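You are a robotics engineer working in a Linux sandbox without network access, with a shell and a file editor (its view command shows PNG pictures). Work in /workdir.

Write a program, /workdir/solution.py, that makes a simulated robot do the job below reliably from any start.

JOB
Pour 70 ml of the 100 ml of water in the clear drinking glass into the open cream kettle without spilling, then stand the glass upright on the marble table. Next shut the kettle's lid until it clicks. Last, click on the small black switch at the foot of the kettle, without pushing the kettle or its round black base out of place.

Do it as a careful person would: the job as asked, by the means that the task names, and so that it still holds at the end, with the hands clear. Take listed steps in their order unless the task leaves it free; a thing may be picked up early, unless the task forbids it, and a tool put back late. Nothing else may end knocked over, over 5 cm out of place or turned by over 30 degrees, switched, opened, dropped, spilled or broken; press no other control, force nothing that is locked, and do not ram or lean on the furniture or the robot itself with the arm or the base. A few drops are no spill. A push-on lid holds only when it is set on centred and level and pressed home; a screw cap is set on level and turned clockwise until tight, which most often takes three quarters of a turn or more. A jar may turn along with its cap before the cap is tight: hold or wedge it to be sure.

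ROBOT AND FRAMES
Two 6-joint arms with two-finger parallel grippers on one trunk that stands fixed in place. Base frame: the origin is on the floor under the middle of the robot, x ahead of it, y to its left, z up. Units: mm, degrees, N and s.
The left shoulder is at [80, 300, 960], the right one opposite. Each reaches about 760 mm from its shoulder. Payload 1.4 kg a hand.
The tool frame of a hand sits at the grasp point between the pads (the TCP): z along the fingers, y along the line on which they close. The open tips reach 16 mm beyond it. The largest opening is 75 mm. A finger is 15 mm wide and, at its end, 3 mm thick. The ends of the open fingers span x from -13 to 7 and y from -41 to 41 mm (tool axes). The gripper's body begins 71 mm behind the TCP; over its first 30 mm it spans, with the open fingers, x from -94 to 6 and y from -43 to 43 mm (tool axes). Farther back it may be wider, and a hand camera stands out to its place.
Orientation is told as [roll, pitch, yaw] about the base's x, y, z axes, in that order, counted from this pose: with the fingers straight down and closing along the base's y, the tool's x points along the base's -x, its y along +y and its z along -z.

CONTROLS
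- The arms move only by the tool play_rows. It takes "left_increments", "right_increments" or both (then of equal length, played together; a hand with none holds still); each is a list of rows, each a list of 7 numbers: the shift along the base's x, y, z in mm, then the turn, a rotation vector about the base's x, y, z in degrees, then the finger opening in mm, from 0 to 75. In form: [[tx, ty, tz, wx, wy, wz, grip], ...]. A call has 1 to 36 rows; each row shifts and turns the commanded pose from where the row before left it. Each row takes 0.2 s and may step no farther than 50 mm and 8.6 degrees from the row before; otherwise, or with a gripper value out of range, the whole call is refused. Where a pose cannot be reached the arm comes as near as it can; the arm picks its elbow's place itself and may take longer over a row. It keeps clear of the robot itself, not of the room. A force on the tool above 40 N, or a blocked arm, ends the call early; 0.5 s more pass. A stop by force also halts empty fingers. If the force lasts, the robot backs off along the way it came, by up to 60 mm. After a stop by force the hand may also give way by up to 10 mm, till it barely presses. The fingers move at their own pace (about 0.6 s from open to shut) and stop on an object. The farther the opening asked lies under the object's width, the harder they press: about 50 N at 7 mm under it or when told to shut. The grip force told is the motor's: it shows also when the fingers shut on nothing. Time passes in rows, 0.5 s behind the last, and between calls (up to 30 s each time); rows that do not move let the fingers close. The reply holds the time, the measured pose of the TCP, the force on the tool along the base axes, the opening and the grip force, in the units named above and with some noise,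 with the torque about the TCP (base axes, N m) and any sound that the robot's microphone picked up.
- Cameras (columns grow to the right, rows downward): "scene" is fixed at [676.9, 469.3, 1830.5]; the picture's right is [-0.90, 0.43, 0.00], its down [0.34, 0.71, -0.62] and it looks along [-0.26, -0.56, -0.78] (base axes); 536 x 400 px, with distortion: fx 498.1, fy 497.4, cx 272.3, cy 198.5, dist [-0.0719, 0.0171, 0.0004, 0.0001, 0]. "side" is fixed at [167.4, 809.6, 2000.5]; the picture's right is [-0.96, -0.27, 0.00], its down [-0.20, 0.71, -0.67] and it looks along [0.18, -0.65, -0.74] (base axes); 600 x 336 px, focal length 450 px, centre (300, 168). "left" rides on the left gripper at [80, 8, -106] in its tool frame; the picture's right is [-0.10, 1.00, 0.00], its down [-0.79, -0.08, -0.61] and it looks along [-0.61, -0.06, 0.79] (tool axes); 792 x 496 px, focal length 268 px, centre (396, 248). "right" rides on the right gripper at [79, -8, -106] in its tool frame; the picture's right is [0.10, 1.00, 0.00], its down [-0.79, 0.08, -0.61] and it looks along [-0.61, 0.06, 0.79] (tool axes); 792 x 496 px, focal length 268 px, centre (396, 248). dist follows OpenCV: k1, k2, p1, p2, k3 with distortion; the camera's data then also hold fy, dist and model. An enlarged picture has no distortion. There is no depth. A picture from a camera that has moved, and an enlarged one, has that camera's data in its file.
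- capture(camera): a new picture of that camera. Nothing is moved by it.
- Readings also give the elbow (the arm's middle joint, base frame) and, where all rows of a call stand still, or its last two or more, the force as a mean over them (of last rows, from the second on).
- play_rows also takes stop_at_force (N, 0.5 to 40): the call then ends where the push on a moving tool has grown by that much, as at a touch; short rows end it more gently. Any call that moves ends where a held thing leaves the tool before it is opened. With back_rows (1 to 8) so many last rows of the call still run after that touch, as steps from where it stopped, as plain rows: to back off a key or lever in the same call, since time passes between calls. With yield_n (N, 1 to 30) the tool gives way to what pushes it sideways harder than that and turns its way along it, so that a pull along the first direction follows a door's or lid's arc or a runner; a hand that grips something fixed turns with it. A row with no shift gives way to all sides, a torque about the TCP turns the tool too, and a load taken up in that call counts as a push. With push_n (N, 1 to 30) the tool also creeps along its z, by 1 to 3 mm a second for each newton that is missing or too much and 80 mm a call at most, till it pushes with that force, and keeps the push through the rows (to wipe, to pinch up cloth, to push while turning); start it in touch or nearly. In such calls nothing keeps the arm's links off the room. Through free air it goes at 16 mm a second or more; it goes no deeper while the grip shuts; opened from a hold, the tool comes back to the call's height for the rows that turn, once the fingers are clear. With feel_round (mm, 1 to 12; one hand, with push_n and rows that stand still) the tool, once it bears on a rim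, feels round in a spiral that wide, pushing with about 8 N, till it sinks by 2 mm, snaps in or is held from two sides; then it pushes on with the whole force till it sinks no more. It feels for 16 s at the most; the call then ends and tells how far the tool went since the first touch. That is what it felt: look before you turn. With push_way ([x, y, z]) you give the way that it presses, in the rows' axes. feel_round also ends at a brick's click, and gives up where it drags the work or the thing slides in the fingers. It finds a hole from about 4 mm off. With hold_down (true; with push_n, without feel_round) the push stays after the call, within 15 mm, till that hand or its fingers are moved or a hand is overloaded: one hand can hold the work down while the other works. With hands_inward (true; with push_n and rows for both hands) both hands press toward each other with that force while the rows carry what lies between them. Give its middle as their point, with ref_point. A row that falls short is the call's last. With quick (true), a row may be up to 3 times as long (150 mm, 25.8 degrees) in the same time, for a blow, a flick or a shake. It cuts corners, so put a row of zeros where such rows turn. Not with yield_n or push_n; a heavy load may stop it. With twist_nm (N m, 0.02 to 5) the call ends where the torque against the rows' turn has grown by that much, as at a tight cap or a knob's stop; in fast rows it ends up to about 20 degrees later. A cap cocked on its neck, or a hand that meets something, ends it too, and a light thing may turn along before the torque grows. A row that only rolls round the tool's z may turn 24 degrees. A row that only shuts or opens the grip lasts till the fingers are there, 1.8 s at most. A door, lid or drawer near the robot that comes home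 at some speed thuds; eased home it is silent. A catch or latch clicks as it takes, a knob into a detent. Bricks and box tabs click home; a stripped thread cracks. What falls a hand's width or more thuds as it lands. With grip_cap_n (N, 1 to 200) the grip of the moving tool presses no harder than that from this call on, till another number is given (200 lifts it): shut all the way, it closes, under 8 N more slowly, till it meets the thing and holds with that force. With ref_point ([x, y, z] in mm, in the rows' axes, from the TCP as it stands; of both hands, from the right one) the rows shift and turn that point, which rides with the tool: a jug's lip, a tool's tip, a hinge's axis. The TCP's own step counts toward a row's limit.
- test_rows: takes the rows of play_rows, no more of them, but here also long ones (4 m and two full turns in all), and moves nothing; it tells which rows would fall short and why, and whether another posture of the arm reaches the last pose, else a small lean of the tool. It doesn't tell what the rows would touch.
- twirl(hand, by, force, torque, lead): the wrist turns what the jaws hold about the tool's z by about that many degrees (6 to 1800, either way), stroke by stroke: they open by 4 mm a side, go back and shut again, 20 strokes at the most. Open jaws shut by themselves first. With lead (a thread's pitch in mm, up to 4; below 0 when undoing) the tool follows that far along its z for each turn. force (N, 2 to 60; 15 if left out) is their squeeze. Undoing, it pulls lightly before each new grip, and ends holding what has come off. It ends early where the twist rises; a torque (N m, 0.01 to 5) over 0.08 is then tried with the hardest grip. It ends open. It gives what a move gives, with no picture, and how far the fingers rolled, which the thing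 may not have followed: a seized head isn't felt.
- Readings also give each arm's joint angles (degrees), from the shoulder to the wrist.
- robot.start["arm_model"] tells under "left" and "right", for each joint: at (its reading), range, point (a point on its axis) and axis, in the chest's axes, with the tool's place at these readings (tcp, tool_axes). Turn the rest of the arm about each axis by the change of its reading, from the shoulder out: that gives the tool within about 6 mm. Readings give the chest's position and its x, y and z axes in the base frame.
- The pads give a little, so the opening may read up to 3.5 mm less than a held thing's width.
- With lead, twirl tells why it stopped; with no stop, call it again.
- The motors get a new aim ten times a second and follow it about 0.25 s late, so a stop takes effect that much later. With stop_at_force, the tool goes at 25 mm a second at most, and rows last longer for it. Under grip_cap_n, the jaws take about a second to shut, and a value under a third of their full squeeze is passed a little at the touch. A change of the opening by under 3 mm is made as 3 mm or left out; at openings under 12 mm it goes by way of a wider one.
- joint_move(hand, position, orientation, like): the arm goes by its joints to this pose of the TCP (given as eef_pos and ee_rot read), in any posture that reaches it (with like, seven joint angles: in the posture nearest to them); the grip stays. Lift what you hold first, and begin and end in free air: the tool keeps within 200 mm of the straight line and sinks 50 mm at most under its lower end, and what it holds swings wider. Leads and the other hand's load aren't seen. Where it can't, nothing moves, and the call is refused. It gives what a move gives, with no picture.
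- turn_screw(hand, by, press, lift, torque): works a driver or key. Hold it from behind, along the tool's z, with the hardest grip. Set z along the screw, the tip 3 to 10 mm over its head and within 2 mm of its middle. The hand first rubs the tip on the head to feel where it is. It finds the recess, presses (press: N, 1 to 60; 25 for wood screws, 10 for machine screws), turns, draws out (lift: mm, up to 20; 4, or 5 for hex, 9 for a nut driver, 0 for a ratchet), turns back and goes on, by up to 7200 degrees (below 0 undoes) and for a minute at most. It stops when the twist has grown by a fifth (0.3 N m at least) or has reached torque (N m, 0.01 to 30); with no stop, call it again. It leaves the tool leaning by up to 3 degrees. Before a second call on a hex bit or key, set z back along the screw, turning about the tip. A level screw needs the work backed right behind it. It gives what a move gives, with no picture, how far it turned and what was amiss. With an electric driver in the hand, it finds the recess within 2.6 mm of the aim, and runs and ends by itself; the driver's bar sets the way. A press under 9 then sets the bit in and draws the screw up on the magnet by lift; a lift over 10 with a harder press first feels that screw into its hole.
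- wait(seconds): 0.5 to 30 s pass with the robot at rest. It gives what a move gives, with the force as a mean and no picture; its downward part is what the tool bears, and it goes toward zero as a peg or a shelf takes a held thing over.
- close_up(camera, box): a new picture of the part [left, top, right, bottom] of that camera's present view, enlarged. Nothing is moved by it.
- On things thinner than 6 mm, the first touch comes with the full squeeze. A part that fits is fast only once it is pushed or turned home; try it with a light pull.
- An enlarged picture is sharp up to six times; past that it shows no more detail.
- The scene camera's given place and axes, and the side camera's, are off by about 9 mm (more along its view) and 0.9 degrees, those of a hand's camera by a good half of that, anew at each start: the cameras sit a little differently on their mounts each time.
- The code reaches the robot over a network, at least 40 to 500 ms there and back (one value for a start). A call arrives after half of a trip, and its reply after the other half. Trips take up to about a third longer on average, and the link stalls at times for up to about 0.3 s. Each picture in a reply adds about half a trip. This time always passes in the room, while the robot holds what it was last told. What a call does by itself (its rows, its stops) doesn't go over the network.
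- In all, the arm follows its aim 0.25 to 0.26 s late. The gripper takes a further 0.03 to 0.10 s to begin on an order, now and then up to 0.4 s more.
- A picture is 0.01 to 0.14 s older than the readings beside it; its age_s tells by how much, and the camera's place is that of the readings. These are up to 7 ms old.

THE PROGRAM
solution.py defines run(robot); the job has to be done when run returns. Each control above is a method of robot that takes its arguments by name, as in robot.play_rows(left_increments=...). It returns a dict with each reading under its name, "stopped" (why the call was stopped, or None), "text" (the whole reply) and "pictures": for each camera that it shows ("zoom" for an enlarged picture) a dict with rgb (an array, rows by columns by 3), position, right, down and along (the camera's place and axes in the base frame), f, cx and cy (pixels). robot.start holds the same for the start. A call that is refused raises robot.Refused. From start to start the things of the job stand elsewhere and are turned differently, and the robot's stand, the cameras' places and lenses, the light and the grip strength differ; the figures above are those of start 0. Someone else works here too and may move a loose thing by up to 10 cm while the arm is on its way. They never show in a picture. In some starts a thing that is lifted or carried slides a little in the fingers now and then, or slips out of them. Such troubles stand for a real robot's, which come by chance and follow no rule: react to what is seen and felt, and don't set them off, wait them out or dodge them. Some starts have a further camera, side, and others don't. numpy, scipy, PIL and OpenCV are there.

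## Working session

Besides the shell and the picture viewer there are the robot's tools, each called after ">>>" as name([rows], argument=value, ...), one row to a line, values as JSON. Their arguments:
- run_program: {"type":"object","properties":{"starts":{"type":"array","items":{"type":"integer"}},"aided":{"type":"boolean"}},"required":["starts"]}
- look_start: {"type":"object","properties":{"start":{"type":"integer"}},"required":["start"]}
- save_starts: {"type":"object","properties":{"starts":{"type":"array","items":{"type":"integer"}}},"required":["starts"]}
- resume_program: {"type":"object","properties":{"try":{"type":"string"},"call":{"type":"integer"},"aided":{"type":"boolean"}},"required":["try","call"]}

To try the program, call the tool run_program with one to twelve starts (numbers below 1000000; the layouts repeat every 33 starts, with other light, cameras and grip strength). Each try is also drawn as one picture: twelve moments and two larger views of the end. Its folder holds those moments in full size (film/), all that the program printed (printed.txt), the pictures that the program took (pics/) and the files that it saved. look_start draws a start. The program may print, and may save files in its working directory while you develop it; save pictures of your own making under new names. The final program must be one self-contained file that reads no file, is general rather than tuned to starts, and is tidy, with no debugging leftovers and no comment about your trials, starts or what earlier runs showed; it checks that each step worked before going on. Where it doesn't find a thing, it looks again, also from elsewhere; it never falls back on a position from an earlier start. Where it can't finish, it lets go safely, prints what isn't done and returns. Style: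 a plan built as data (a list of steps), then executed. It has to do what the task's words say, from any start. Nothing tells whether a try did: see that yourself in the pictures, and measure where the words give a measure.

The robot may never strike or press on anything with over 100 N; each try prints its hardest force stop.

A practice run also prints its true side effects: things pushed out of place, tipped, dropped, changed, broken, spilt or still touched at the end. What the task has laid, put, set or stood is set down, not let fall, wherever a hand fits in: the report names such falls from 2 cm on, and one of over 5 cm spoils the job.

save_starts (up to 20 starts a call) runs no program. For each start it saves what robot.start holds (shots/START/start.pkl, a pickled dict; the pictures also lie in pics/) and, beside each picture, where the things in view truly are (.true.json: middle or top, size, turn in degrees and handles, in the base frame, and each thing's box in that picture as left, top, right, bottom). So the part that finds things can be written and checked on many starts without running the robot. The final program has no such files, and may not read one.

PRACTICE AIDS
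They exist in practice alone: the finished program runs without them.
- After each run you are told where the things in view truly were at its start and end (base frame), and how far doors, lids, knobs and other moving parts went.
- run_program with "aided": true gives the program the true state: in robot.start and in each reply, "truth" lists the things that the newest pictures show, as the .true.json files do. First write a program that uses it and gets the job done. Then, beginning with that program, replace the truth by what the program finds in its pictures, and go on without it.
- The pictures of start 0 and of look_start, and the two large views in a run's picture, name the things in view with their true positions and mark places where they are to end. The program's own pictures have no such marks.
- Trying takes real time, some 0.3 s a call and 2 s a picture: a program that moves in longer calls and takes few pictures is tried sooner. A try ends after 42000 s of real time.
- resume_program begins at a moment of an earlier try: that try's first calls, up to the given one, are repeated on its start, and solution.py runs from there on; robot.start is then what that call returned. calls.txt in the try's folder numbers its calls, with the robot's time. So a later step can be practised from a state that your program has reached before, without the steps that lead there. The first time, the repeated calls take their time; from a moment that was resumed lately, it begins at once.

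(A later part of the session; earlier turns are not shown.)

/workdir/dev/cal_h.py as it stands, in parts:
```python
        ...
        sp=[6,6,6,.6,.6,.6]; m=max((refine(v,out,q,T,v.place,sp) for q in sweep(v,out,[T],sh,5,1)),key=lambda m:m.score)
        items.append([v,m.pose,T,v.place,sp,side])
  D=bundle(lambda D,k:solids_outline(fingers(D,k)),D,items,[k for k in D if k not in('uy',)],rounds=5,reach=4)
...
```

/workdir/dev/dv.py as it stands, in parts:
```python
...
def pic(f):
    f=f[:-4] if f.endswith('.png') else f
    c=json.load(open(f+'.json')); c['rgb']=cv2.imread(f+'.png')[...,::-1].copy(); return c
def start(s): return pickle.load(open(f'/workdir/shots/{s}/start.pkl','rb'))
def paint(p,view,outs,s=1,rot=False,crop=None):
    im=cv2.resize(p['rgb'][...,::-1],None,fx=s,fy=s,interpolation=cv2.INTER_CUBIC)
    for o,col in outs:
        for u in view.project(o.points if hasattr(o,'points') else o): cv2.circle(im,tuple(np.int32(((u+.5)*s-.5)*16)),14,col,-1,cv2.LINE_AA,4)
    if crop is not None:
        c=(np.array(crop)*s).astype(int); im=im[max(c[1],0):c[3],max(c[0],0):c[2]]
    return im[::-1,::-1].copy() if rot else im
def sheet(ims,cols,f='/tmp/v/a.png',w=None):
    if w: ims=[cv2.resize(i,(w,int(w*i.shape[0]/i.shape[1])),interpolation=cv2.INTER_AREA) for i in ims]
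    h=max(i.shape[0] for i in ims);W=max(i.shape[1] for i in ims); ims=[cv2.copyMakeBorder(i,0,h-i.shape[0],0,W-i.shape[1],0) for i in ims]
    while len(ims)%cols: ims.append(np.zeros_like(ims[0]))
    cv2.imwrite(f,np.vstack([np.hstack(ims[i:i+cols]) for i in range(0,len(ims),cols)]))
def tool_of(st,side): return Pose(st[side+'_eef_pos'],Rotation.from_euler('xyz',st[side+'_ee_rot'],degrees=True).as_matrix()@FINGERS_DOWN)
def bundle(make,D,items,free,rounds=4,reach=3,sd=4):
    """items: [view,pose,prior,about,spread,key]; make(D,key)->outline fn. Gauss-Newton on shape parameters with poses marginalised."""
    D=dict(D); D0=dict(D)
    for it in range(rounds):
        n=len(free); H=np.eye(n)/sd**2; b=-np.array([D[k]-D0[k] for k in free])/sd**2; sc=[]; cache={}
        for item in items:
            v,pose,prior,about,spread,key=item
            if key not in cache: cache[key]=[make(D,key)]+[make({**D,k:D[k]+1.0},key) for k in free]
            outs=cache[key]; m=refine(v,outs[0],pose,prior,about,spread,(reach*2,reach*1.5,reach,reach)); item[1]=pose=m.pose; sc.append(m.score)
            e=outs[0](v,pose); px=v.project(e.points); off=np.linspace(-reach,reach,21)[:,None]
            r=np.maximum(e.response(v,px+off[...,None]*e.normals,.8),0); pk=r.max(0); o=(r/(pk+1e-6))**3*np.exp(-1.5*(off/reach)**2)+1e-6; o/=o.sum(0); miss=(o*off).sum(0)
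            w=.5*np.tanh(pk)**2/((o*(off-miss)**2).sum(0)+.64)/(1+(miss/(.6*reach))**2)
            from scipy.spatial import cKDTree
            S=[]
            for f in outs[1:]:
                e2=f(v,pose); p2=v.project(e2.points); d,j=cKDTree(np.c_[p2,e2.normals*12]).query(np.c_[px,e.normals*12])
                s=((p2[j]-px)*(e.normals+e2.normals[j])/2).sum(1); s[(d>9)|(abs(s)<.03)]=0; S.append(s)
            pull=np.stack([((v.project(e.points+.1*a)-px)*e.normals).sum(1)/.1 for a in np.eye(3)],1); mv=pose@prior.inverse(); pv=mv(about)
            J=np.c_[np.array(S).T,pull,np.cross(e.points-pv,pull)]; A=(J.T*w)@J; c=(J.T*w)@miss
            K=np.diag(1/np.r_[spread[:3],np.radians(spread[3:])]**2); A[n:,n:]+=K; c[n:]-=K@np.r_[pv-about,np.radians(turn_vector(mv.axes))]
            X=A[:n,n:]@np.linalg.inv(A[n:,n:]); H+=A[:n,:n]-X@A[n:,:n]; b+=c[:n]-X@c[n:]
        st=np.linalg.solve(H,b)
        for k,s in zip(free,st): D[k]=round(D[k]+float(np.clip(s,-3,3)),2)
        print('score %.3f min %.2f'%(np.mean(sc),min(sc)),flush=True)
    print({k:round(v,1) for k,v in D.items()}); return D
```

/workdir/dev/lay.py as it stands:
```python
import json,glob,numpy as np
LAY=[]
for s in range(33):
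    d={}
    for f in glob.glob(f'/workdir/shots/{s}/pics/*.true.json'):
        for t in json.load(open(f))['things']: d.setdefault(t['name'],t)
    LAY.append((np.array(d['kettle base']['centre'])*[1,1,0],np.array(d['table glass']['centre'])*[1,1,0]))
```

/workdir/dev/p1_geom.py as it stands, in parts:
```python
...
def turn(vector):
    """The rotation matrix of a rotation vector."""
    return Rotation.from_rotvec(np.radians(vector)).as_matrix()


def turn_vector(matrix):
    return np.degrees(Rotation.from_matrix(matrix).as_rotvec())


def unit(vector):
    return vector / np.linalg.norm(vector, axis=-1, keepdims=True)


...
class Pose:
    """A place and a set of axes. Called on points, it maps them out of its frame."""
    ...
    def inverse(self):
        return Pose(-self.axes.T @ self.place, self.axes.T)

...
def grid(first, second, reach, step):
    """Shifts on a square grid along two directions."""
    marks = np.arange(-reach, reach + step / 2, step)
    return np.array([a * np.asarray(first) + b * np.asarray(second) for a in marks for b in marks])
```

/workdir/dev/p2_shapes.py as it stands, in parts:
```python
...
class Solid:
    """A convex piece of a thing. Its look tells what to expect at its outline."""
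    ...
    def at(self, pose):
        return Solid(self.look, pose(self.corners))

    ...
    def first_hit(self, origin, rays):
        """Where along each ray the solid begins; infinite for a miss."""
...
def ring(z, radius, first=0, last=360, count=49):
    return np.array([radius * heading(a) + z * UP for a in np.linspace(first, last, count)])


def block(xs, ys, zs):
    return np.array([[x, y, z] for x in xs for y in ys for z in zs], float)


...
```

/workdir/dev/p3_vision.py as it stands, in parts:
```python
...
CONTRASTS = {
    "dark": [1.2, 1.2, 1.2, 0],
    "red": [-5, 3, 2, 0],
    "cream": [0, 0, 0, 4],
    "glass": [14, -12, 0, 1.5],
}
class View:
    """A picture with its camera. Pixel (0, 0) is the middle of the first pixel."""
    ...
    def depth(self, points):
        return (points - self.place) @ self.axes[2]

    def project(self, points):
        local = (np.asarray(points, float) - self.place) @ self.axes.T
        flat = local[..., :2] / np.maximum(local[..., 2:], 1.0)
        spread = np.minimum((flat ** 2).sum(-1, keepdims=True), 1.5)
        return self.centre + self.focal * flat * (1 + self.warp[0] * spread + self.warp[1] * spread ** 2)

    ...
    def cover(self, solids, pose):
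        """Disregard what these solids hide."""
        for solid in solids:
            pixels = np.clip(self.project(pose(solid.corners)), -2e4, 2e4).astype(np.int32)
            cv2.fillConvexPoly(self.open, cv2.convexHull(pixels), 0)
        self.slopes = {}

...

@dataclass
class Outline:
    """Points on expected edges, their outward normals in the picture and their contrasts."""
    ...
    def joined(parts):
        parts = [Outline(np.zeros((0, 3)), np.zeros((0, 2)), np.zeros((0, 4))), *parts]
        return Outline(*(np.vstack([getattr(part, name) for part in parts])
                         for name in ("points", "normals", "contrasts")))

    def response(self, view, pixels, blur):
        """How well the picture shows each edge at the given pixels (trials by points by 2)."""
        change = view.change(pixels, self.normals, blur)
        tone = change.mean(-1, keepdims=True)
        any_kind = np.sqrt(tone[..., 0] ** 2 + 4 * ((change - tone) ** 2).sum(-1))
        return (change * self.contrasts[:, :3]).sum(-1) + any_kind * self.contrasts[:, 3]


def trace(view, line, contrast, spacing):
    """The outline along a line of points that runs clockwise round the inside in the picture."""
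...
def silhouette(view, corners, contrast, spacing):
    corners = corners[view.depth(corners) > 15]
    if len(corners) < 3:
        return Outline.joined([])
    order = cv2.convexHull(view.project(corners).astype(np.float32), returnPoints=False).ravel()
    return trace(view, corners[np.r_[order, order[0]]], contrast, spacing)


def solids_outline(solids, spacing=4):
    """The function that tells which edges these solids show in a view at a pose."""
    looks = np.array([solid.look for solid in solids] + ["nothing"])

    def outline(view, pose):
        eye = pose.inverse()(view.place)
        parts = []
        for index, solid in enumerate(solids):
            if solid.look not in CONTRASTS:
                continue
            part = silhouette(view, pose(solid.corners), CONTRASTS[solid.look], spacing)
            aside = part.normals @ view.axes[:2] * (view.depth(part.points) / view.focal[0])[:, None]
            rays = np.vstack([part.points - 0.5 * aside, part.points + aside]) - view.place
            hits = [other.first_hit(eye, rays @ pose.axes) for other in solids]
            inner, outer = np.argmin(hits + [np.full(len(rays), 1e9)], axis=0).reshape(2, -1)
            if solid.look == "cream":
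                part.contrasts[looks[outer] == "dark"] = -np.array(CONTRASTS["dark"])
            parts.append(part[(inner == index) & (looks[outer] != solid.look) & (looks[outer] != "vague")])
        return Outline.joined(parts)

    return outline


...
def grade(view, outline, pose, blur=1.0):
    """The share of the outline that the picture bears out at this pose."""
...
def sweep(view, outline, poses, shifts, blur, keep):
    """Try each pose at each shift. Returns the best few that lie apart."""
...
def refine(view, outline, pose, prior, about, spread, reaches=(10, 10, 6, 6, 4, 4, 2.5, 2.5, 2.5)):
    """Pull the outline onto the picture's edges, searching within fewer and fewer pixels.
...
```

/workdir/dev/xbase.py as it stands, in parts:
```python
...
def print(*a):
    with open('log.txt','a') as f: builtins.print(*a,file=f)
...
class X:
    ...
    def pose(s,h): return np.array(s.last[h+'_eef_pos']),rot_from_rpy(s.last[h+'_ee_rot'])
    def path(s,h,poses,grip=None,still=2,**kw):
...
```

View /tmp/v/a.png

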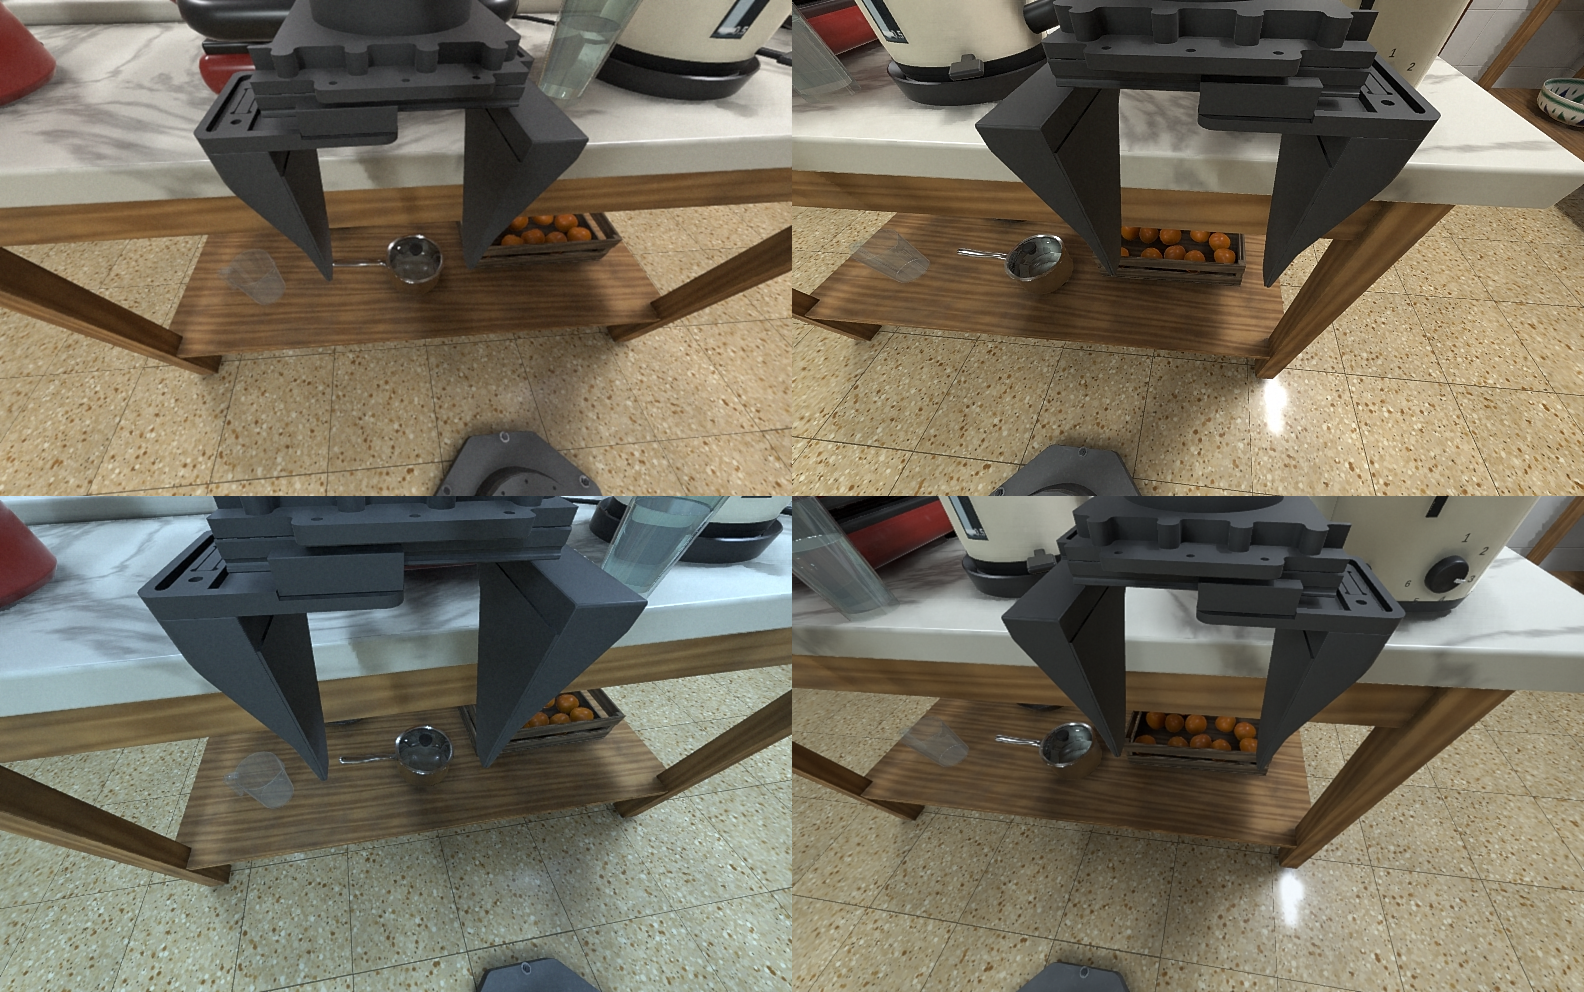

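```bash
cd /workdir/dev; free -m | head -2; cat /sys/fs/cgroup/memory.max 2>/dev/null; sed -i 's/H+=A\[:n,:n\]-X@A\[n:,:n\];/v.slopes={}; H+=A[:n,:n]-X@A[n:,:n];/' dv.py; sed -i 's/items.append(\[v,m.pose,T,v.place,sp,side\])/items.append([v,m.pose,T,v.place,sp,side]); v.slopes={}/' cal_h.py; time python3 cal_h.py
```

```text
               total        used        free      shared  buff/cache   available
Mem:            3984         258        3815          13          67        3725
score 0.509 min 0.32
score 0.558 min 0.26
score 0.600 min 0.38
score 0.632 min 0.37
score 0.648 min 0.38
{'tx0': -14.6, 'tx1': -5.6, 'tz': 18.2, 'tt': 1.6, 'cx': 5.5, 'cy': 17.0, 'cz': -64.2, 'uz': -72.0, 'uy': 13, 'kx': 13.8, 'ky': 5.7, 'kz': -56.1, 'px': 5.5, 'py': 15.1, 'pz': -67.6, 'ky2': 14.7, 'kz2': -59.6}
[-8.4  0.5  2.6 -0.3 -0.3 -0.3] [9.5 2.6 5.8 0.8 0.7 0.9] [23.5  7.6 18.3  1.8  1.8  2.7]
real	0m25.325s
user	0m21.269s
sys	0m4.027s
```

View /tmp/v/a.png

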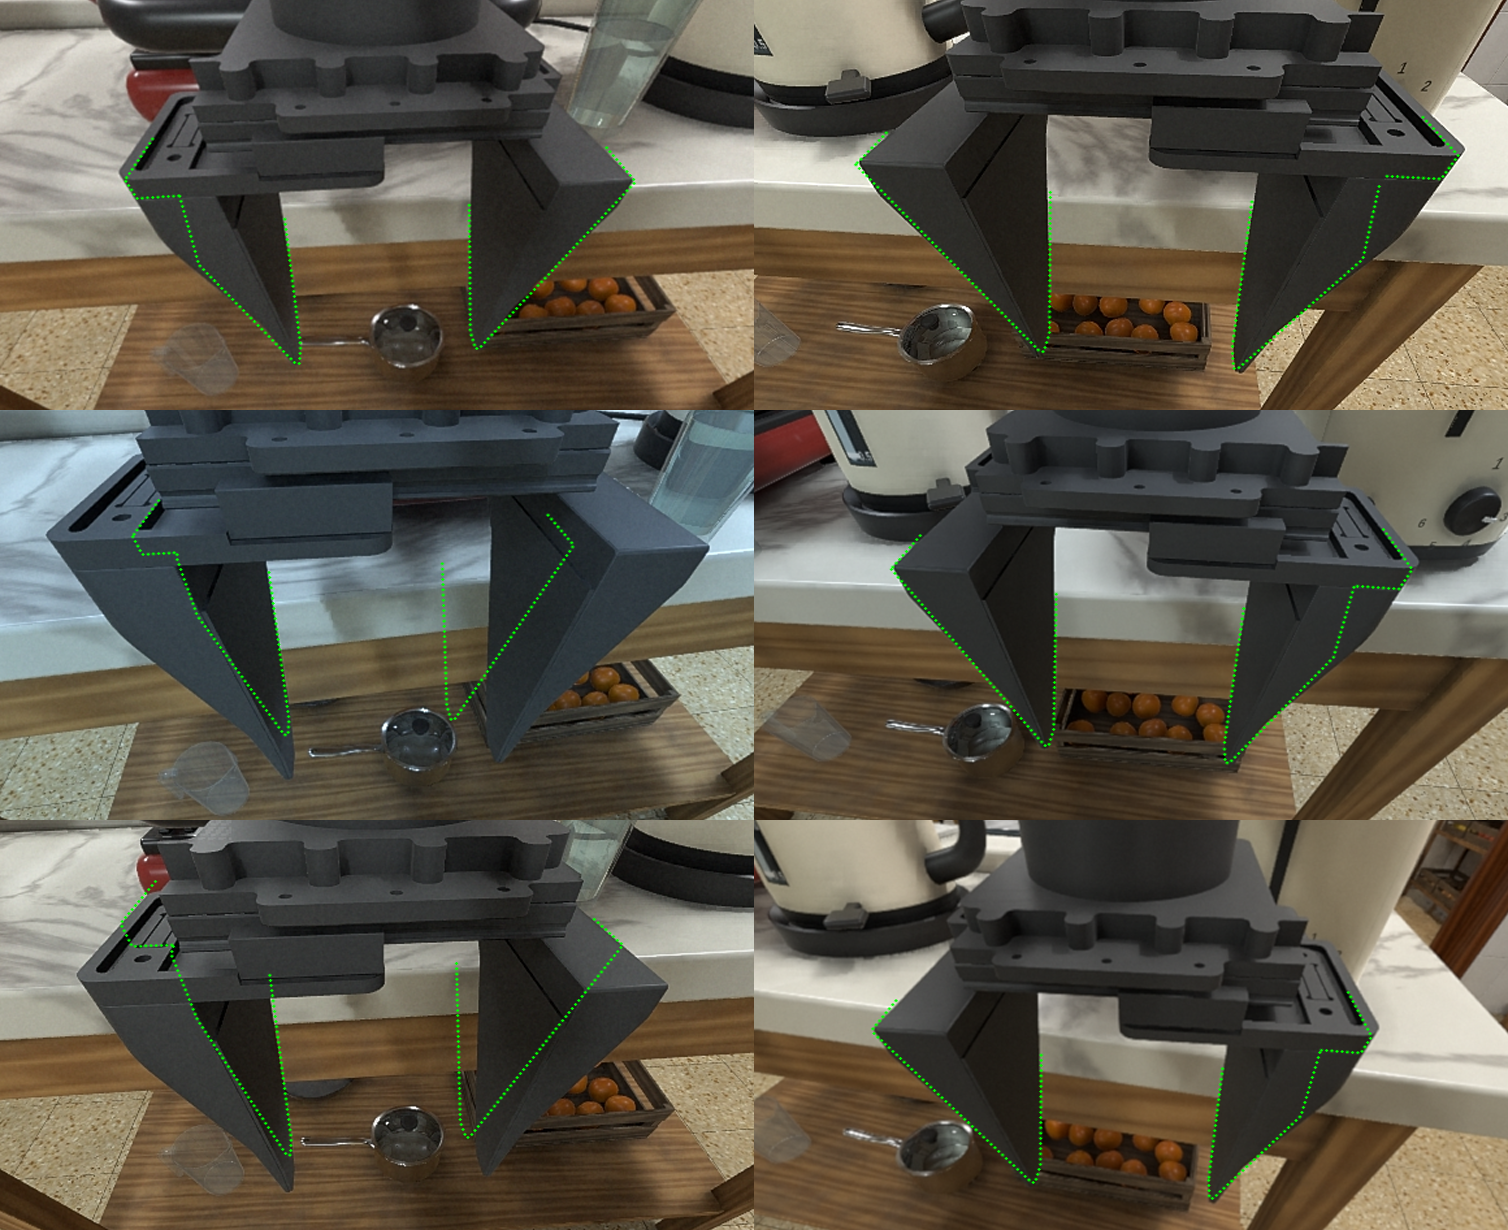

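```bash
cd /workdir/dev; cat > cal_h.py <<'EOF'
from dv import *
st=start(0); v=View(st['pictures']['left']); T=tool_of(st,'left'); eye=T.inverse()(v.place)+[1.,0,0]
def back(u,ax,val):
    u=np.array([791-u[0],495-u[1]]); d=T.axes.T@(np.r_[(u-v.centre)/v.focal,1]@v.axes); return eye+d*(val-eye[ax])/d[ax]
L0=[back((226,85),2,-66),back((195,133),0,6),back((232,192),0,6),back((328,280),2,16),back((332,270),1,37.5),back((317,147),1,37.5),back((317,146),0,6),back((392,143),0,6)]
L1=[back((466,115),1,-37.5),back((463,255),1,-37.5),back((468,268),2,16),back((588,140),0,6),back((540,92),2,-63)]
print(np.array(L0),np.array(L1))
D={f'{n}{i}{a}':float(p[j]) for n,L in(('p',L0),('q',L1)) for i,p in enumerate(L) for j,a in enumerate('xyz')}
def lines(D):
    P,Q=[np.array([[D[f'{n}{i}{a}'] for a in 'xyz'] for i in range(c)]) for n,c in(('p',8),('q',5))]
    return [P[:6][::-1],P[6:][::-1],Q[::-1]]
def make(D,side):
    Ls=[l if side=='left' else l[::-1]*[1,-1,1] for l in lines(D)]
    return lambda view,pose:Outline.joined([trace(view,pose(l),CONTRASTS['dark'],4) for l in Ls])
items=[]
for s in range(40):
    for side in('left','right'):
        st=start(s); v=View(st['pictures'][side]); T=tool_of(st,side); out=make(D,side)
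        sh=np.array([[a,b,c] for a in range(-12,13,2) for b in range(-12,13,2) for c in range(-24,25,3)])@v.axes
        sp=[6,6,8,.5,.5,.5]; m=max((refine(v,out,q,T,v.place,sp) for q in sweep(v,out,[T],sh,3,2)),key=lambda m:m.score)
        items.append([v,m.pose,T,v.place,sp,side]); v.slopes={}
free=[k for k in D if k not in('p4y','p5y','q0y','q1y','p0x','q4x','p5x','q0x','p6y','p7y')]
D=bundle(make,D,items,free,rounds=6,reach=3,sd=3)
for l in lines(D): print(l.round(1).tolist())
E=np.array([np.r_[(i[2].inverse()@i[1]).inverse()(i[2].inverse()(i[3]))-i[2].inverse()(i[3]),turn_vector(i[2].axes.T@i[1].axes)] for i in items]); print(E.mean(0),E.std(0),abs(E).max(0))
sc=[]
for i in items: sc.append(grade(i[0],make(D,i[5]),i[1]).score); i[0].slopes={}
print(np.sort(sc).round(2)*100)
sheet([paint(start(j//2)['pictures'][items[j][5]],items[j][0],[(make(D,items[j][5])(items[j][0],items[j][1]),(0,255,0))],.9,True,[110,180,690,496]) for j in(0,2,6,*np.argsort(sc)[:3])],3)
EOF
time python3 cal_h.py
```

```text
[[-29.2  57.7 -66. ]
 [  6.   55.5 -67.3]
 [  6.   55.4 -46.5]
 [  4.5  36.   16. ]
 [-12.   37.5  31.3]
 [-56.4  37.5 -23.8]
 [  6.   23.9 -61.5]
 [  6.    1.5 -61.2]] [[-41.7 -37.5 -44.8]
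 [ -2.1 -37.5  12.5]
 [  4.3 -39.4  16. ]
 [  6.  -62.6 -58.5]
 [-19.7 -55.7 -63. ]]
score 0.736 min 0.60
score 0.773 min 0.65
score 0.778 min 0.66
score 0.778 min 0.66
score 0.777 min 0.66
score 0.775 min 0.66
{'p0x': -29.2, 'p0y': 61.4, 'p0z': -65.3, 'p1x': 4.5, 'p1y': 60.6, 'p1z': -65.7, 'p2x': 5.2, 'p2y': 60.0, 'p2z': -47.0, 'p3x': 7.7, 'p3y': 35.2, 'p3z': 14.4, 'p4x': -10.9, 'p4y': 37.5, 'p4z': 23.2, 'p5x': -56.4, 'p5y': 37.5, 'p5z': -41.8, 'p6x': 8.5, 'p6y': 23.9, 'p6z': -61.1, 'p7x': 8.1, 'p7y': 1.5, 'p7z': -61.2, 'q0x': -41.7, 'q0y': -37.5, 'q0z': -37.5, 'q1x': -5.8, 'q1y': -37.5, 'q1z': 16.2, 'q2x': 4.5, 'q2y': -38.4, 'q2z': 19.1, 'q3x': 11.7, 'q3y': -59.9, 'q3z': -60.3, 'q4x': -19.7, 'q4y': -61.0, 'q4z': -59.8}
[[-56.4, 37.5, -41.8], [-10.9, 37.5, 23.2], [7.7, 35.2, 14.4], [5.2, 60.0, -47.0], [4.5, 60.6, -65.7], [-29.2, 61.4, -65.3]]
[[8.1, 1.5, -61.2], [8.5, 23.9, -61.2]]
[[-19.7, -61.0, -59.8], [11.7, -59.9, -60.3], [4.5, -38.4, 19.0], [-5.8, -37.5, 16.2], [-41.7, -37.5, -37.5]]
[-1.5 -0.   3.6 -0.  -0.1 -0.1] [4.3 2.9 5.2 0.3 0.3 0.4] [13.9  8.3 17.1  0.7  0.8  0.7]
[66. 67. 69. 70. 71. 71. 71. 71. 72. 72. 72. 72. 73. 73. 73. 73. 73. 73. 74. 74. 74. 74. 74. 74. 75. 75. 75. 75. 75. 76. 76. 76. 76. 76. 76. 76. 76. 76. 77. 77. 77. 77.
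 77. 77. 77. 77. 78. 78. 78. 78. 78. 79. 79. 79. 79. 79. 79. 80. 80. 80. 80. 80. 81. 81. 81. 81. 81. 81. 82. 82. 83. 83. 83. 83. 83. 83. 84. 84. 84. 84.]
real	0m55.881s
user	0m47.686s
sys	0m8.742s
```

View /tmp/v/a.png

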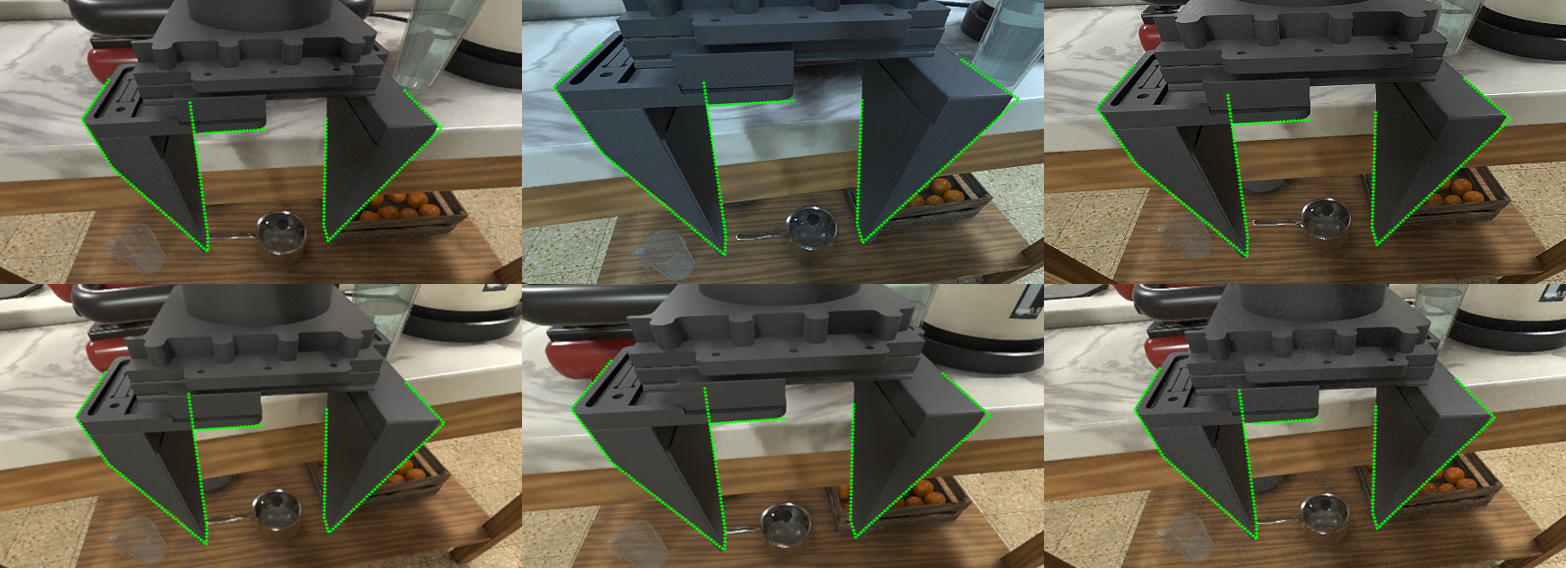

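```bash
cd /workdir/dev; python3 - <<'EOF'
s=open('cal_h.py').read()
a=s.index("st=start(0)"); b=s.index("def make")
s=s[:a]+'''D=dict(ax=5,ay=39,az=16,bx=-7,bz=14,iz=-32,p1x=6,p1y=60.5,p1z=-68,p0z=-68,p2x=6,p2z=-49,ex=8,ez=-64,q3x=9,q3y=60,q3z=-63,q4z=-63)
def lines(D):
    D=type('o',(),D)
    return [np.array(l,float) for l in([[-35,37.5,D.iz+(D.bz-D.iz)*5/(40+D.bx)],[D.bx,37.5,D.bz],[D.ax,D.ay,D.az],[D.p2x,D.p1y,D.p2z],[D.p1x,D.p1y,D.p1z],[-25,D.p1y,D.p0z]],[[D.ex,2,D.ez],[D.ex,22,D.ez]],[[-20,-D.q3y,D.q4z],[D.q3x,-D.q3y,D.q3z],[D.ax,-D.ay,D.az],[D.bx,-37.5,D.bz],[-40,-37.5,D.iz]])]
'''+s[b:]
s=s.replace("free=[k for k in D if k not in('p4y','p5y','q0y','q1y','p0x','q4x','p5x','q0x','p6y','p7y')]","free=list(D)").replace("rounds=6,reach=3,sd=3","rounds=10,reach=3,sd=10")
open('cal_h.py','w').write(s)
EOF
time python3 cal_h.py
```

```text
score 0.771 min 0.63
score 0.800 min 0.67
score 0.803 min 0.68
score 0.802 min 0.68
score 0.802 min 0.68
score 0.801 min 0.68
score 0.801 min 0.67
score 0.800 min 0.67
score 0.800 min 0.67
score 0.800 min 0.67
{'ax': 8.4, 'ay': 36.0, 'az': 14.6, 'bx': -6.6, 'bz': 18.6, 'iz': -32.1, 'p1x': 9.4, 'p1y': 59.1, 'p1z': -65.2, 'p0z': -65.2, 'p2x': 9.3, 'p2z': -48.1, 'ex': 9.0, 'ez': -60.5, 'q3x': 11.4, 'q3y': 61.0, 'q3z': -58.9, 'q4z': -59.0}
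[[-35.0, 37.5, -24.5], [-6.6, 37.5, 18.6], [8.4, 36.0, 14.6], [9.4, 59.1, -48.1], [9.4, 59.1, -65.2], [-25.0, 59.1, -65.2]]
[[9.0, 2.0, -60.6], [9.0, 22.0, -60.6]]
[[-20.0, -61.0, -59.0], [11.4, -61.0, -58.9], [8.4, -36.0, 14.6], [-6.6, -37.5, 18.6], [-40.0, -37.5, -32.1]]
[ 0.3 -0.   3.8 -0.  -0.1 -0. ] [4.4 2.8 5.3 0.3 0.3 0.2] [12.6  7.7 17.5  0.8  0.6  0.6]
[68. 70. 71. 72. 73. 73. 73. 73. 74. 74. 74. 75. 75. 75. 75. 76. 76. 76. 76. 77. 77. 77. 77. 77. 77. 77. 77. 78. 78. 78. 78. 78. 79. 79. 79. 79. 80. 80. 80. 81. 81. 81.
 81. 81. 81. 82. 82. 82. 82. 82. 82. 82. 83. 83. 83. 83. 83. 83. 83. 84. 84. 84. 84. 84. 84. 84. 85. 85. 85. 85. 85. 86. 86. 86. 86. 87. 87. 88. 89. 92.]
real	1m15.775s
user	1m3.599s
sys	0m12.677s
```

```bash
cd /workdir/dev; cat > cal_h2.py <<'EOF'
from dv import *
L=[[[-35.0, 37.5, -24.5], [-6.6, 37.5, 18.6], [8.4, 36.0, 14.6], [9.4, 59.1, -48.1], [9.4, 59.1, -65.2], [-25.0, 59.1, -65.2]],[[9.0, 2.0, -60.6], [9.0, 22.0, -60.6]],[[-20.0, -61.0, -59.0], [11.4, -61.0, -58.9], [8.4, -36.0, 14.6], [-6.6, -37.5, 18.6], [-40.0, -37.5, -32.1]]]
L=[np.array(l)-[.3,0,3.8] for l in L]
def make(L,side):
    Ls=[l if side=='left' else l[::-1]*[1,-1,1] for l in L]
    return lambda view,pose:Outline.joined([trace(view,pose(l),CONTRASTS['dark'],4) for l in Ls])
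for s in(7,41,55):
  for side,f in(('left','005_left'),('right','014_right'),('right','016_right')):
    d=f'../runs/010_start{s}/pics/'; 
    if not os.path.exists(d+f+'.png'): continue
    v=View(pic(d+'000_'+side)); st=start(0); T0=tool_of(st,side); v0=View(st['pictures'][side]); C=Pose(v0.place,v0.axes.T).inverse()@T0
    T=Pose(v.place,v.axes.T)@C; out=make(L,side)
    sh=np.array([[a,b,c] for a in range(-12,13,2) for b in range(-12,13,2) for c in range(-24,25,3)])@v.axes
    m=max((refine(v,out,q,T,v.place,[6,6,8,.4,.4,.4]) for q in sweep(v,out,[T],sh,3,2)),key=lambda m:m.score)
    w=View(pic(d+f)); P=Pose(w.place,w.axes.T)@Pose(v.place,v.axes.T).inverse()@m.pose; r=[]
    for l,sg in((L[0][2:5],-1),(L[2][1:3],1)):
        hs=np.arange(32,42,.1); e=[make([l+[0,sg*h,0]],side)(w,P) for h in hs]; r.append(hs[np.argmax([x.response(w,w.project(x.points)[None],1).mean() for x in e])])
    print(s,f,round(m.score,2),np.array(r))
EOF
python3 cal_h2.py
```

```text
7 005_left 0.84 [38.3 36.6]
7 014_right 0.83 [37.7 37.5]
7 016_right 0.83 [37.7 37.3]
41 005_left 0.82 [37.8 36.7]
41 014_right 0.77 [37.6 37.1]
41 016_right 0.77 [37.8 37.1]
55 005_left 0.8 [38.  37.1]
55 014_right 0.87 [37.7 37. ]
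55 016_right 0.87 [37.8 37.1]
```

```bash
cd /workdir/dev; python3 - <<'EOF'
s=open('p3_vision.py').read()
a=s.index("def solids_outline"); b=s.index("@dataclass\nclass Match")
s=s[:a]+'''def solids_outline(solids, spacing=4):
    """The function that tells which edges these solids show in a view at a pose."""
    looks = np.array([solid.look for solid in solids] + ["nothing"])
    shown = [index for index, look in enumerate(looks) if look in CONTRASTS]

    def outline(view, pose):
        parts = [silhouette(view, pose(solids[i].corners), CONTRASTS[looks[i]], spacing) for i in shown]
        owner = np.repeat(shown, [len(part) for part in parts])
        edges = Outline.joined(parts)
        aside = edges.normals @ view.axes[:2] * (view.depth(edges.points) / view.focal[0])[:, None]
        rays = (np.vstack([edges.points - 0.5 * aside, edges.points + aside]) - view.place) @ pose.axes
        hits = [solid.first_hit(pose.inverse()(view.place), rays) for solid in solids]
        inner, outer = np.argmin(hits + [np.full(len(rays), 1e9)], axis=0).reshape(2, -1)
        edges.contrasts[(looks[owner] == "cream") & (looks[outer] == "dark")] = -np.array(CONTRASTS["dark"])
        return edges[(inner == owner) & (looks[outer] != looks[owner]) & (looks[outer] != "vague")]

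    return outline


'''+s[b:]
open('p3_vision.py','w').write(s)
s=open('p2_shapes.py').read()
s=s.rstrip()+'''


def rod(start, end, radius):
    """The corners of a round rod that lies in a plane of constant x or constant z."""
    along = unit(np.subtract(end, start, dtype=float))
    first = unit(np.cross(along, [1, 0, 0] if abs(along[0]) < 0.3 else UP))
    circle = ring(0, radius, count=17)[:, :2] @ np.array([first, np.cross(along, first)])
    return np.vstack([circle + start - 2 * along, circle + end + 2 * along])


def tube(look, radius, *points):
    return [Solid(look, rod(a, b, radius)) for a, b in zip(points, points[1:])]


'''
open('p2_shapes.py','w').write(s)
EOF
cat > cal_k.py <<'EOF'
from dv import *
D=dict(Rb=89.5,zb=0,Hb=23,zf=31,Rf=77,Rm=69,zt=208,Rt=59.5,wx=166,ww=11,w0=48,w1=162,Ro=55,zo=212,Rl=59,lc=62,cut=45,ld=9,lu=-4,hy=-129,hr=10.5,h0=62,h1=192,hb=18,p0=102,p1=128,pw=12.5,pz0=34,pz1=41,pa=210,kr=74,kz=23)
def kettle(D,lid_angle=82,sw=0):
    D=type('o',(),D); r=lambda z:np.interp(z,[D.zf,120,D.zt],[D.Rf,D.Rm,D.Rt]); hinge=Pose([0,-62,215],turn([lid_angle,0,0]))
    lid=Solid('dark',np.minimum(np.vstack([ring(D.lu+2,D.Rl),ring(D.lu+5,D.Rl),ring(D.ld,36),ring(D.lu,52)]),[99,D.cut,99])+[0,D.lc,0]).at(hinge)
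    knob=Solid('dark',np.vstack([ring(D.kz-8,10,count=13),ring(D.kz-3,11,count=13),ring(D.kz,6,count=13)])+[0,D.kr,0]).at(hinge)
    w=lambda z:np.degrees(D.ww/r(z))
    return [Solid('dark',ring(D.zb,D.Rb),ring(D.Hb,D.Rb)),Solid('dark',ring(16,D.Rf),ring(D.zf,D.Rf)),
      Solid('cream',ring(D.zf,D.Rf),ring(120,D.Rm),ring(D.zt,D.Rt)),
      Solid('dark',*[ring(z,r(z)+.8,D.wx-w(z),D.wx+w(z),5) for z in(D.w0,120,D.w1)]),
      Solid('dark',ring(D.zo,D.Ro),ring(D.zo+.2,D.Ro)),lid,knob,
      Solid('vague',ring(170,r(170),80,100,3),ring(213,60,60,120,3),[[-8,78,215],[8,78,215]]),
      *tube('dark',D.hr,[0,-62,D.h1],[0,D.hy+D.hb,D.h1],[0,D.hy,D.h1-D.hb],[0,D.hy,D.h0+D.hb],[0,D.hy+D.hb,D.h0],[0,-76,D.h0]),
      Solid('dark',block([D.p0-73,D.p1-73],[-D.pw,D.pw],[D.pz0-38,D.pz1-38])).at(Pose(axes=turn([0,0,D.pa]))@Pose([73,0,38],turn([0,sw,0]))),
      Solid('dark',block([0,30],[-5,5],[-2,2])).at(Pose(axes=turn([0,0,D.pa]))@Pose([73,0,38],turn([0,sw,0])))]
def hand(op):
    h=op/2; f=np.array([[-9,-1,16],[7,-1,16],[-9,3,16],[7,3,16],[9,-1,-50],[9,22,-50],[10,24,-60],[9,23,-69],[9,-1,-69],[-88,0,-57],[-88,20,-69]])+[0,h,0]
    return [Solid('vague',f),Solid('vague',f*[1,-1,1]),Solid('vague',block([-94,10],[-46,46],[-101,-62])),Solid('vague',ring(-100,32)+[-44,0,0],ring(-150,32)+[-44,0,0])]
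from lay import LAY
SET=[('003_start0/pics/002_zoom',0,82,None),('003_start0/pics/006_zoom',0,82,None),('006_start30/pics/009_zoom',30,82,None),('006_start30/pics/004_zoom',30,82,None),('006_start30/pics/018_left',30,82,75),('006_start30/pics/022_right',30,82,75),('006_start30/pics/024_right',30,82,75)]
for s in(6,2,28,7,41,55):
    d=f'010_start{s}/pics/'; F=sorted(os.path.basename(f)[:-4] for f in glob.glob('../runs/'+d+'*.png'))[:]; F=[f for f in F if not f.startswith('000')]
    for f in F:
        n=int(f[:3]); first=[x for x in F if 'left' in x]
        if n<=2 and 'zoom' in f: SET.append((d+f,s%33,82,None))
        if first and f==first[0]: SET.append((d+f,s%33,82,0))
        if first and f==first[1]: SET.append((d+f,s%33,82,75))
    R=[x for x in F if 'right' in x]; Z=[x for x in F if 'zoom' in x]
    if R: SET+=[(d+R[0],s%33,82,0),(d+R[4],s%33,0,0),(d+R[5],s%33,0,0),(d+R[6],s%33,0,0),(d+Z[-3],s%33,0,None)]
def handview(p,side,op):
    v=View(p); st=start(0); v0=View(st['pictures'][side]); T=Pose(v.place,v.axes.T)@Pose(v0.place,v0.axes.T).inverse()@tool_of(st,side); v.cover(hand(op),T); return v
if __name__=='__main__':
  items=[];P=[]
  def add(p,v,k,lid,hd):
    out=solids_outline(kettle(D,lid)); pr=Pose([*k[:2],860]); ray=unit(pr([0,0,100])-v.place); a=unit(np.cross(ray,UP)); b=np.cross(ray,a)
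    sp=[10,10,10,3,3,4] if hd else [6,6,9,.6,.6,.6]
    m=max((refine(v,out,q,pr,v.place,sp) for q in sweep(v,out,[pr],grid(a,b,45,3),3,2)),key=lambda m:m.score); v.slopes={}
    if m.score>.45 and m.count>60: items.append([v,m.pose,pr,v.place,sp,lid]); P.append((p,hd))
  for f,s,lid,op in SET:
    p=pic('../runs/'+f); add(p,View(p) if op is None else handview(p,f.split('_')[-1],op),LAY[s][0],lid,op is not None)
  n=len(items); print(n,len(SET))
  for s in range(40):
    for c,p in start(s)['pictures'].items():
        if c in('scene','side'): add(p,View(p),LAY[s%33][0],82,0)
  print(len(items))
  D=bundle(lambda D,k:solids_outline(kettle(D,k)),D,items,[k for k in D if k not in('zb',)],rounds=4,reach=3,sd=4)
  pickle.dump(D,open('/tmp/D.pkl','wb'))
  E=np.array([np.r_[i[0].axes@(i[1]([0,0,100])-i[2]([0,0,100])),i[1].place-i[2].place] for i,(p,hd) in zip(items,P) if not hd]); print(E.mean(0),E.std(0))
  ims=[]
  for j in[0,2,5,6]+list(range(n-8,n)):
    v,pose,*_,lid=items[j]; u=v.project(pose(block([-120,90],[-140,90],[0,330 if lid else 240]))); lo=np.maximum(u.min(0),0); hi=np.minimum(u.max(0),v.size); s=480/max(hi-lo)
    ims.append(paint(P[j][0],v,[(solids_outline(kettle(D,lid))(v,pose),(0,255,0))],s,P[j][1],[*lo,*hi]))
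  sheet(ims,4)
EOF
time timeout 570 python3 cal_k.py
```

```text
40 40
120
score 0.938 min 0.83
score 0.944 min 0.83
score 0.948 min 0.77
score 0.952 min 0.83
{'Rb': 89.5, 'zb': 0, 'Hb': 23.5, 'zf': 31.9, 'Rf': 79.4, 'Rm': 70.5, 'zt': 207.6, 'Rt': 58.6, 'wx': 167.6, 'ww': 12.1, 'w0': 50.3, 'w1': 159.8, 'Ro': 55.8, 'zo': 211.1, 'Rl': 58.8, 'lc': 61.5, 'cut': 42.0, 'ld': 6.0, 'lu': -4.5, 'hy': -125.6, 'hr': 10.4, 'h0': 57.3, 'h1': 192.5, 'hb': 17.9, 'p0': 98.3, 'p1': 126.0, 'pw': 12.3, 'pz0': 35.3, 'pz1': 39.4, 'pa': 209.7, 'kr': 75.4, 'kz': 24.0}
[-0.8  2.1  2.7  0.3  1.7 -3.6] [ 8.6 11.2  7.   9.6 10.5  8.2]
real	2m44.394s
user	3m17.442s
sys	0m8.688s
```

View /tmp/v/a.png

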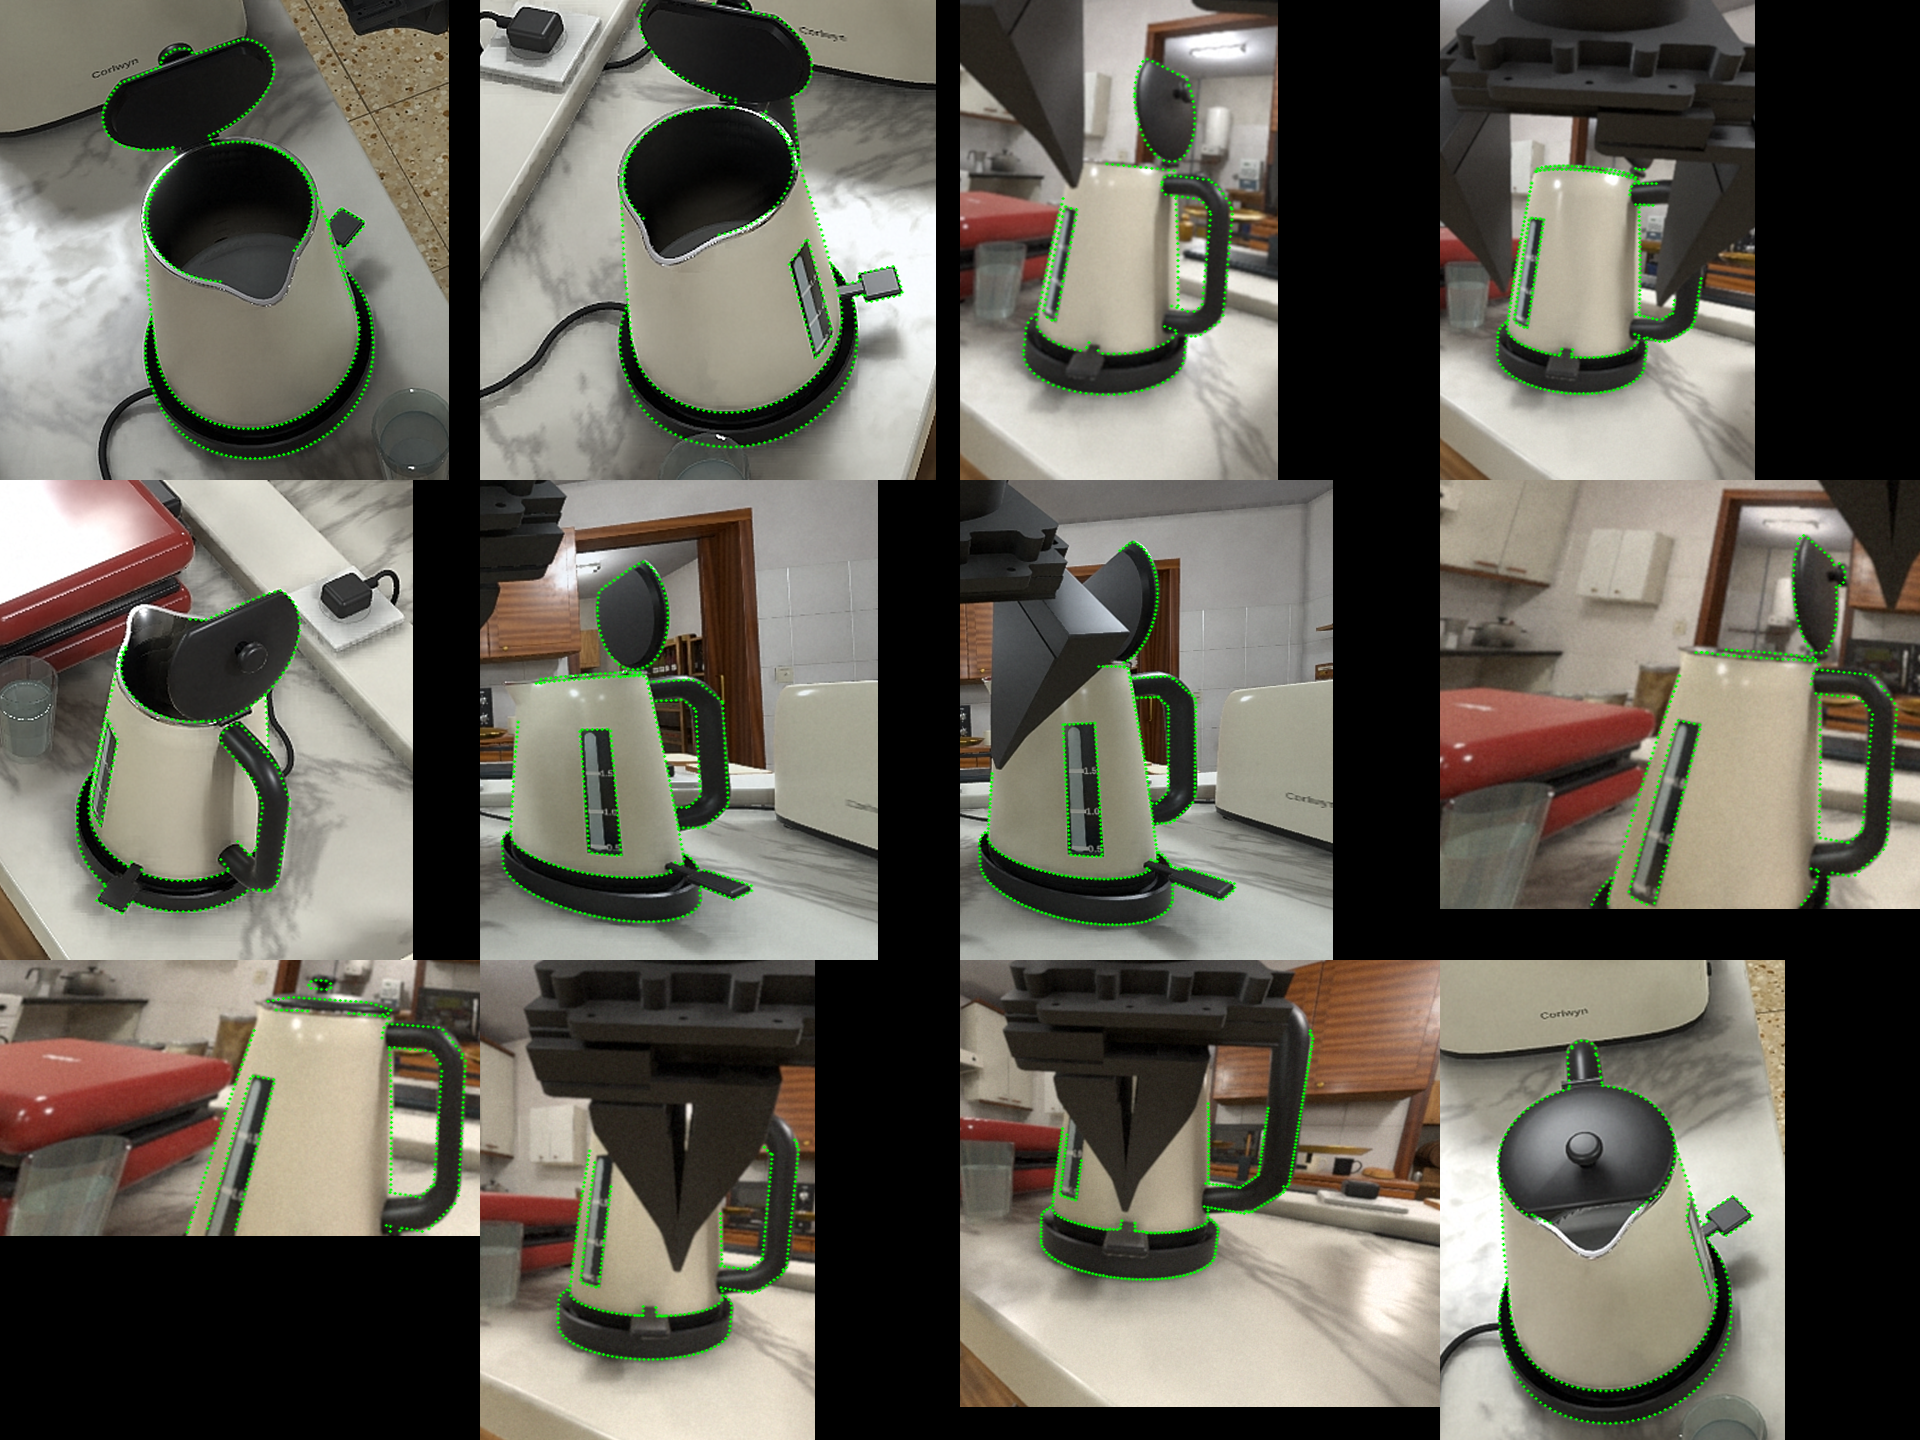

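```bash
cd /workdir/dev
cp /tmp/D.pkl D_kettle.pkl
```

```text
(no output)
```

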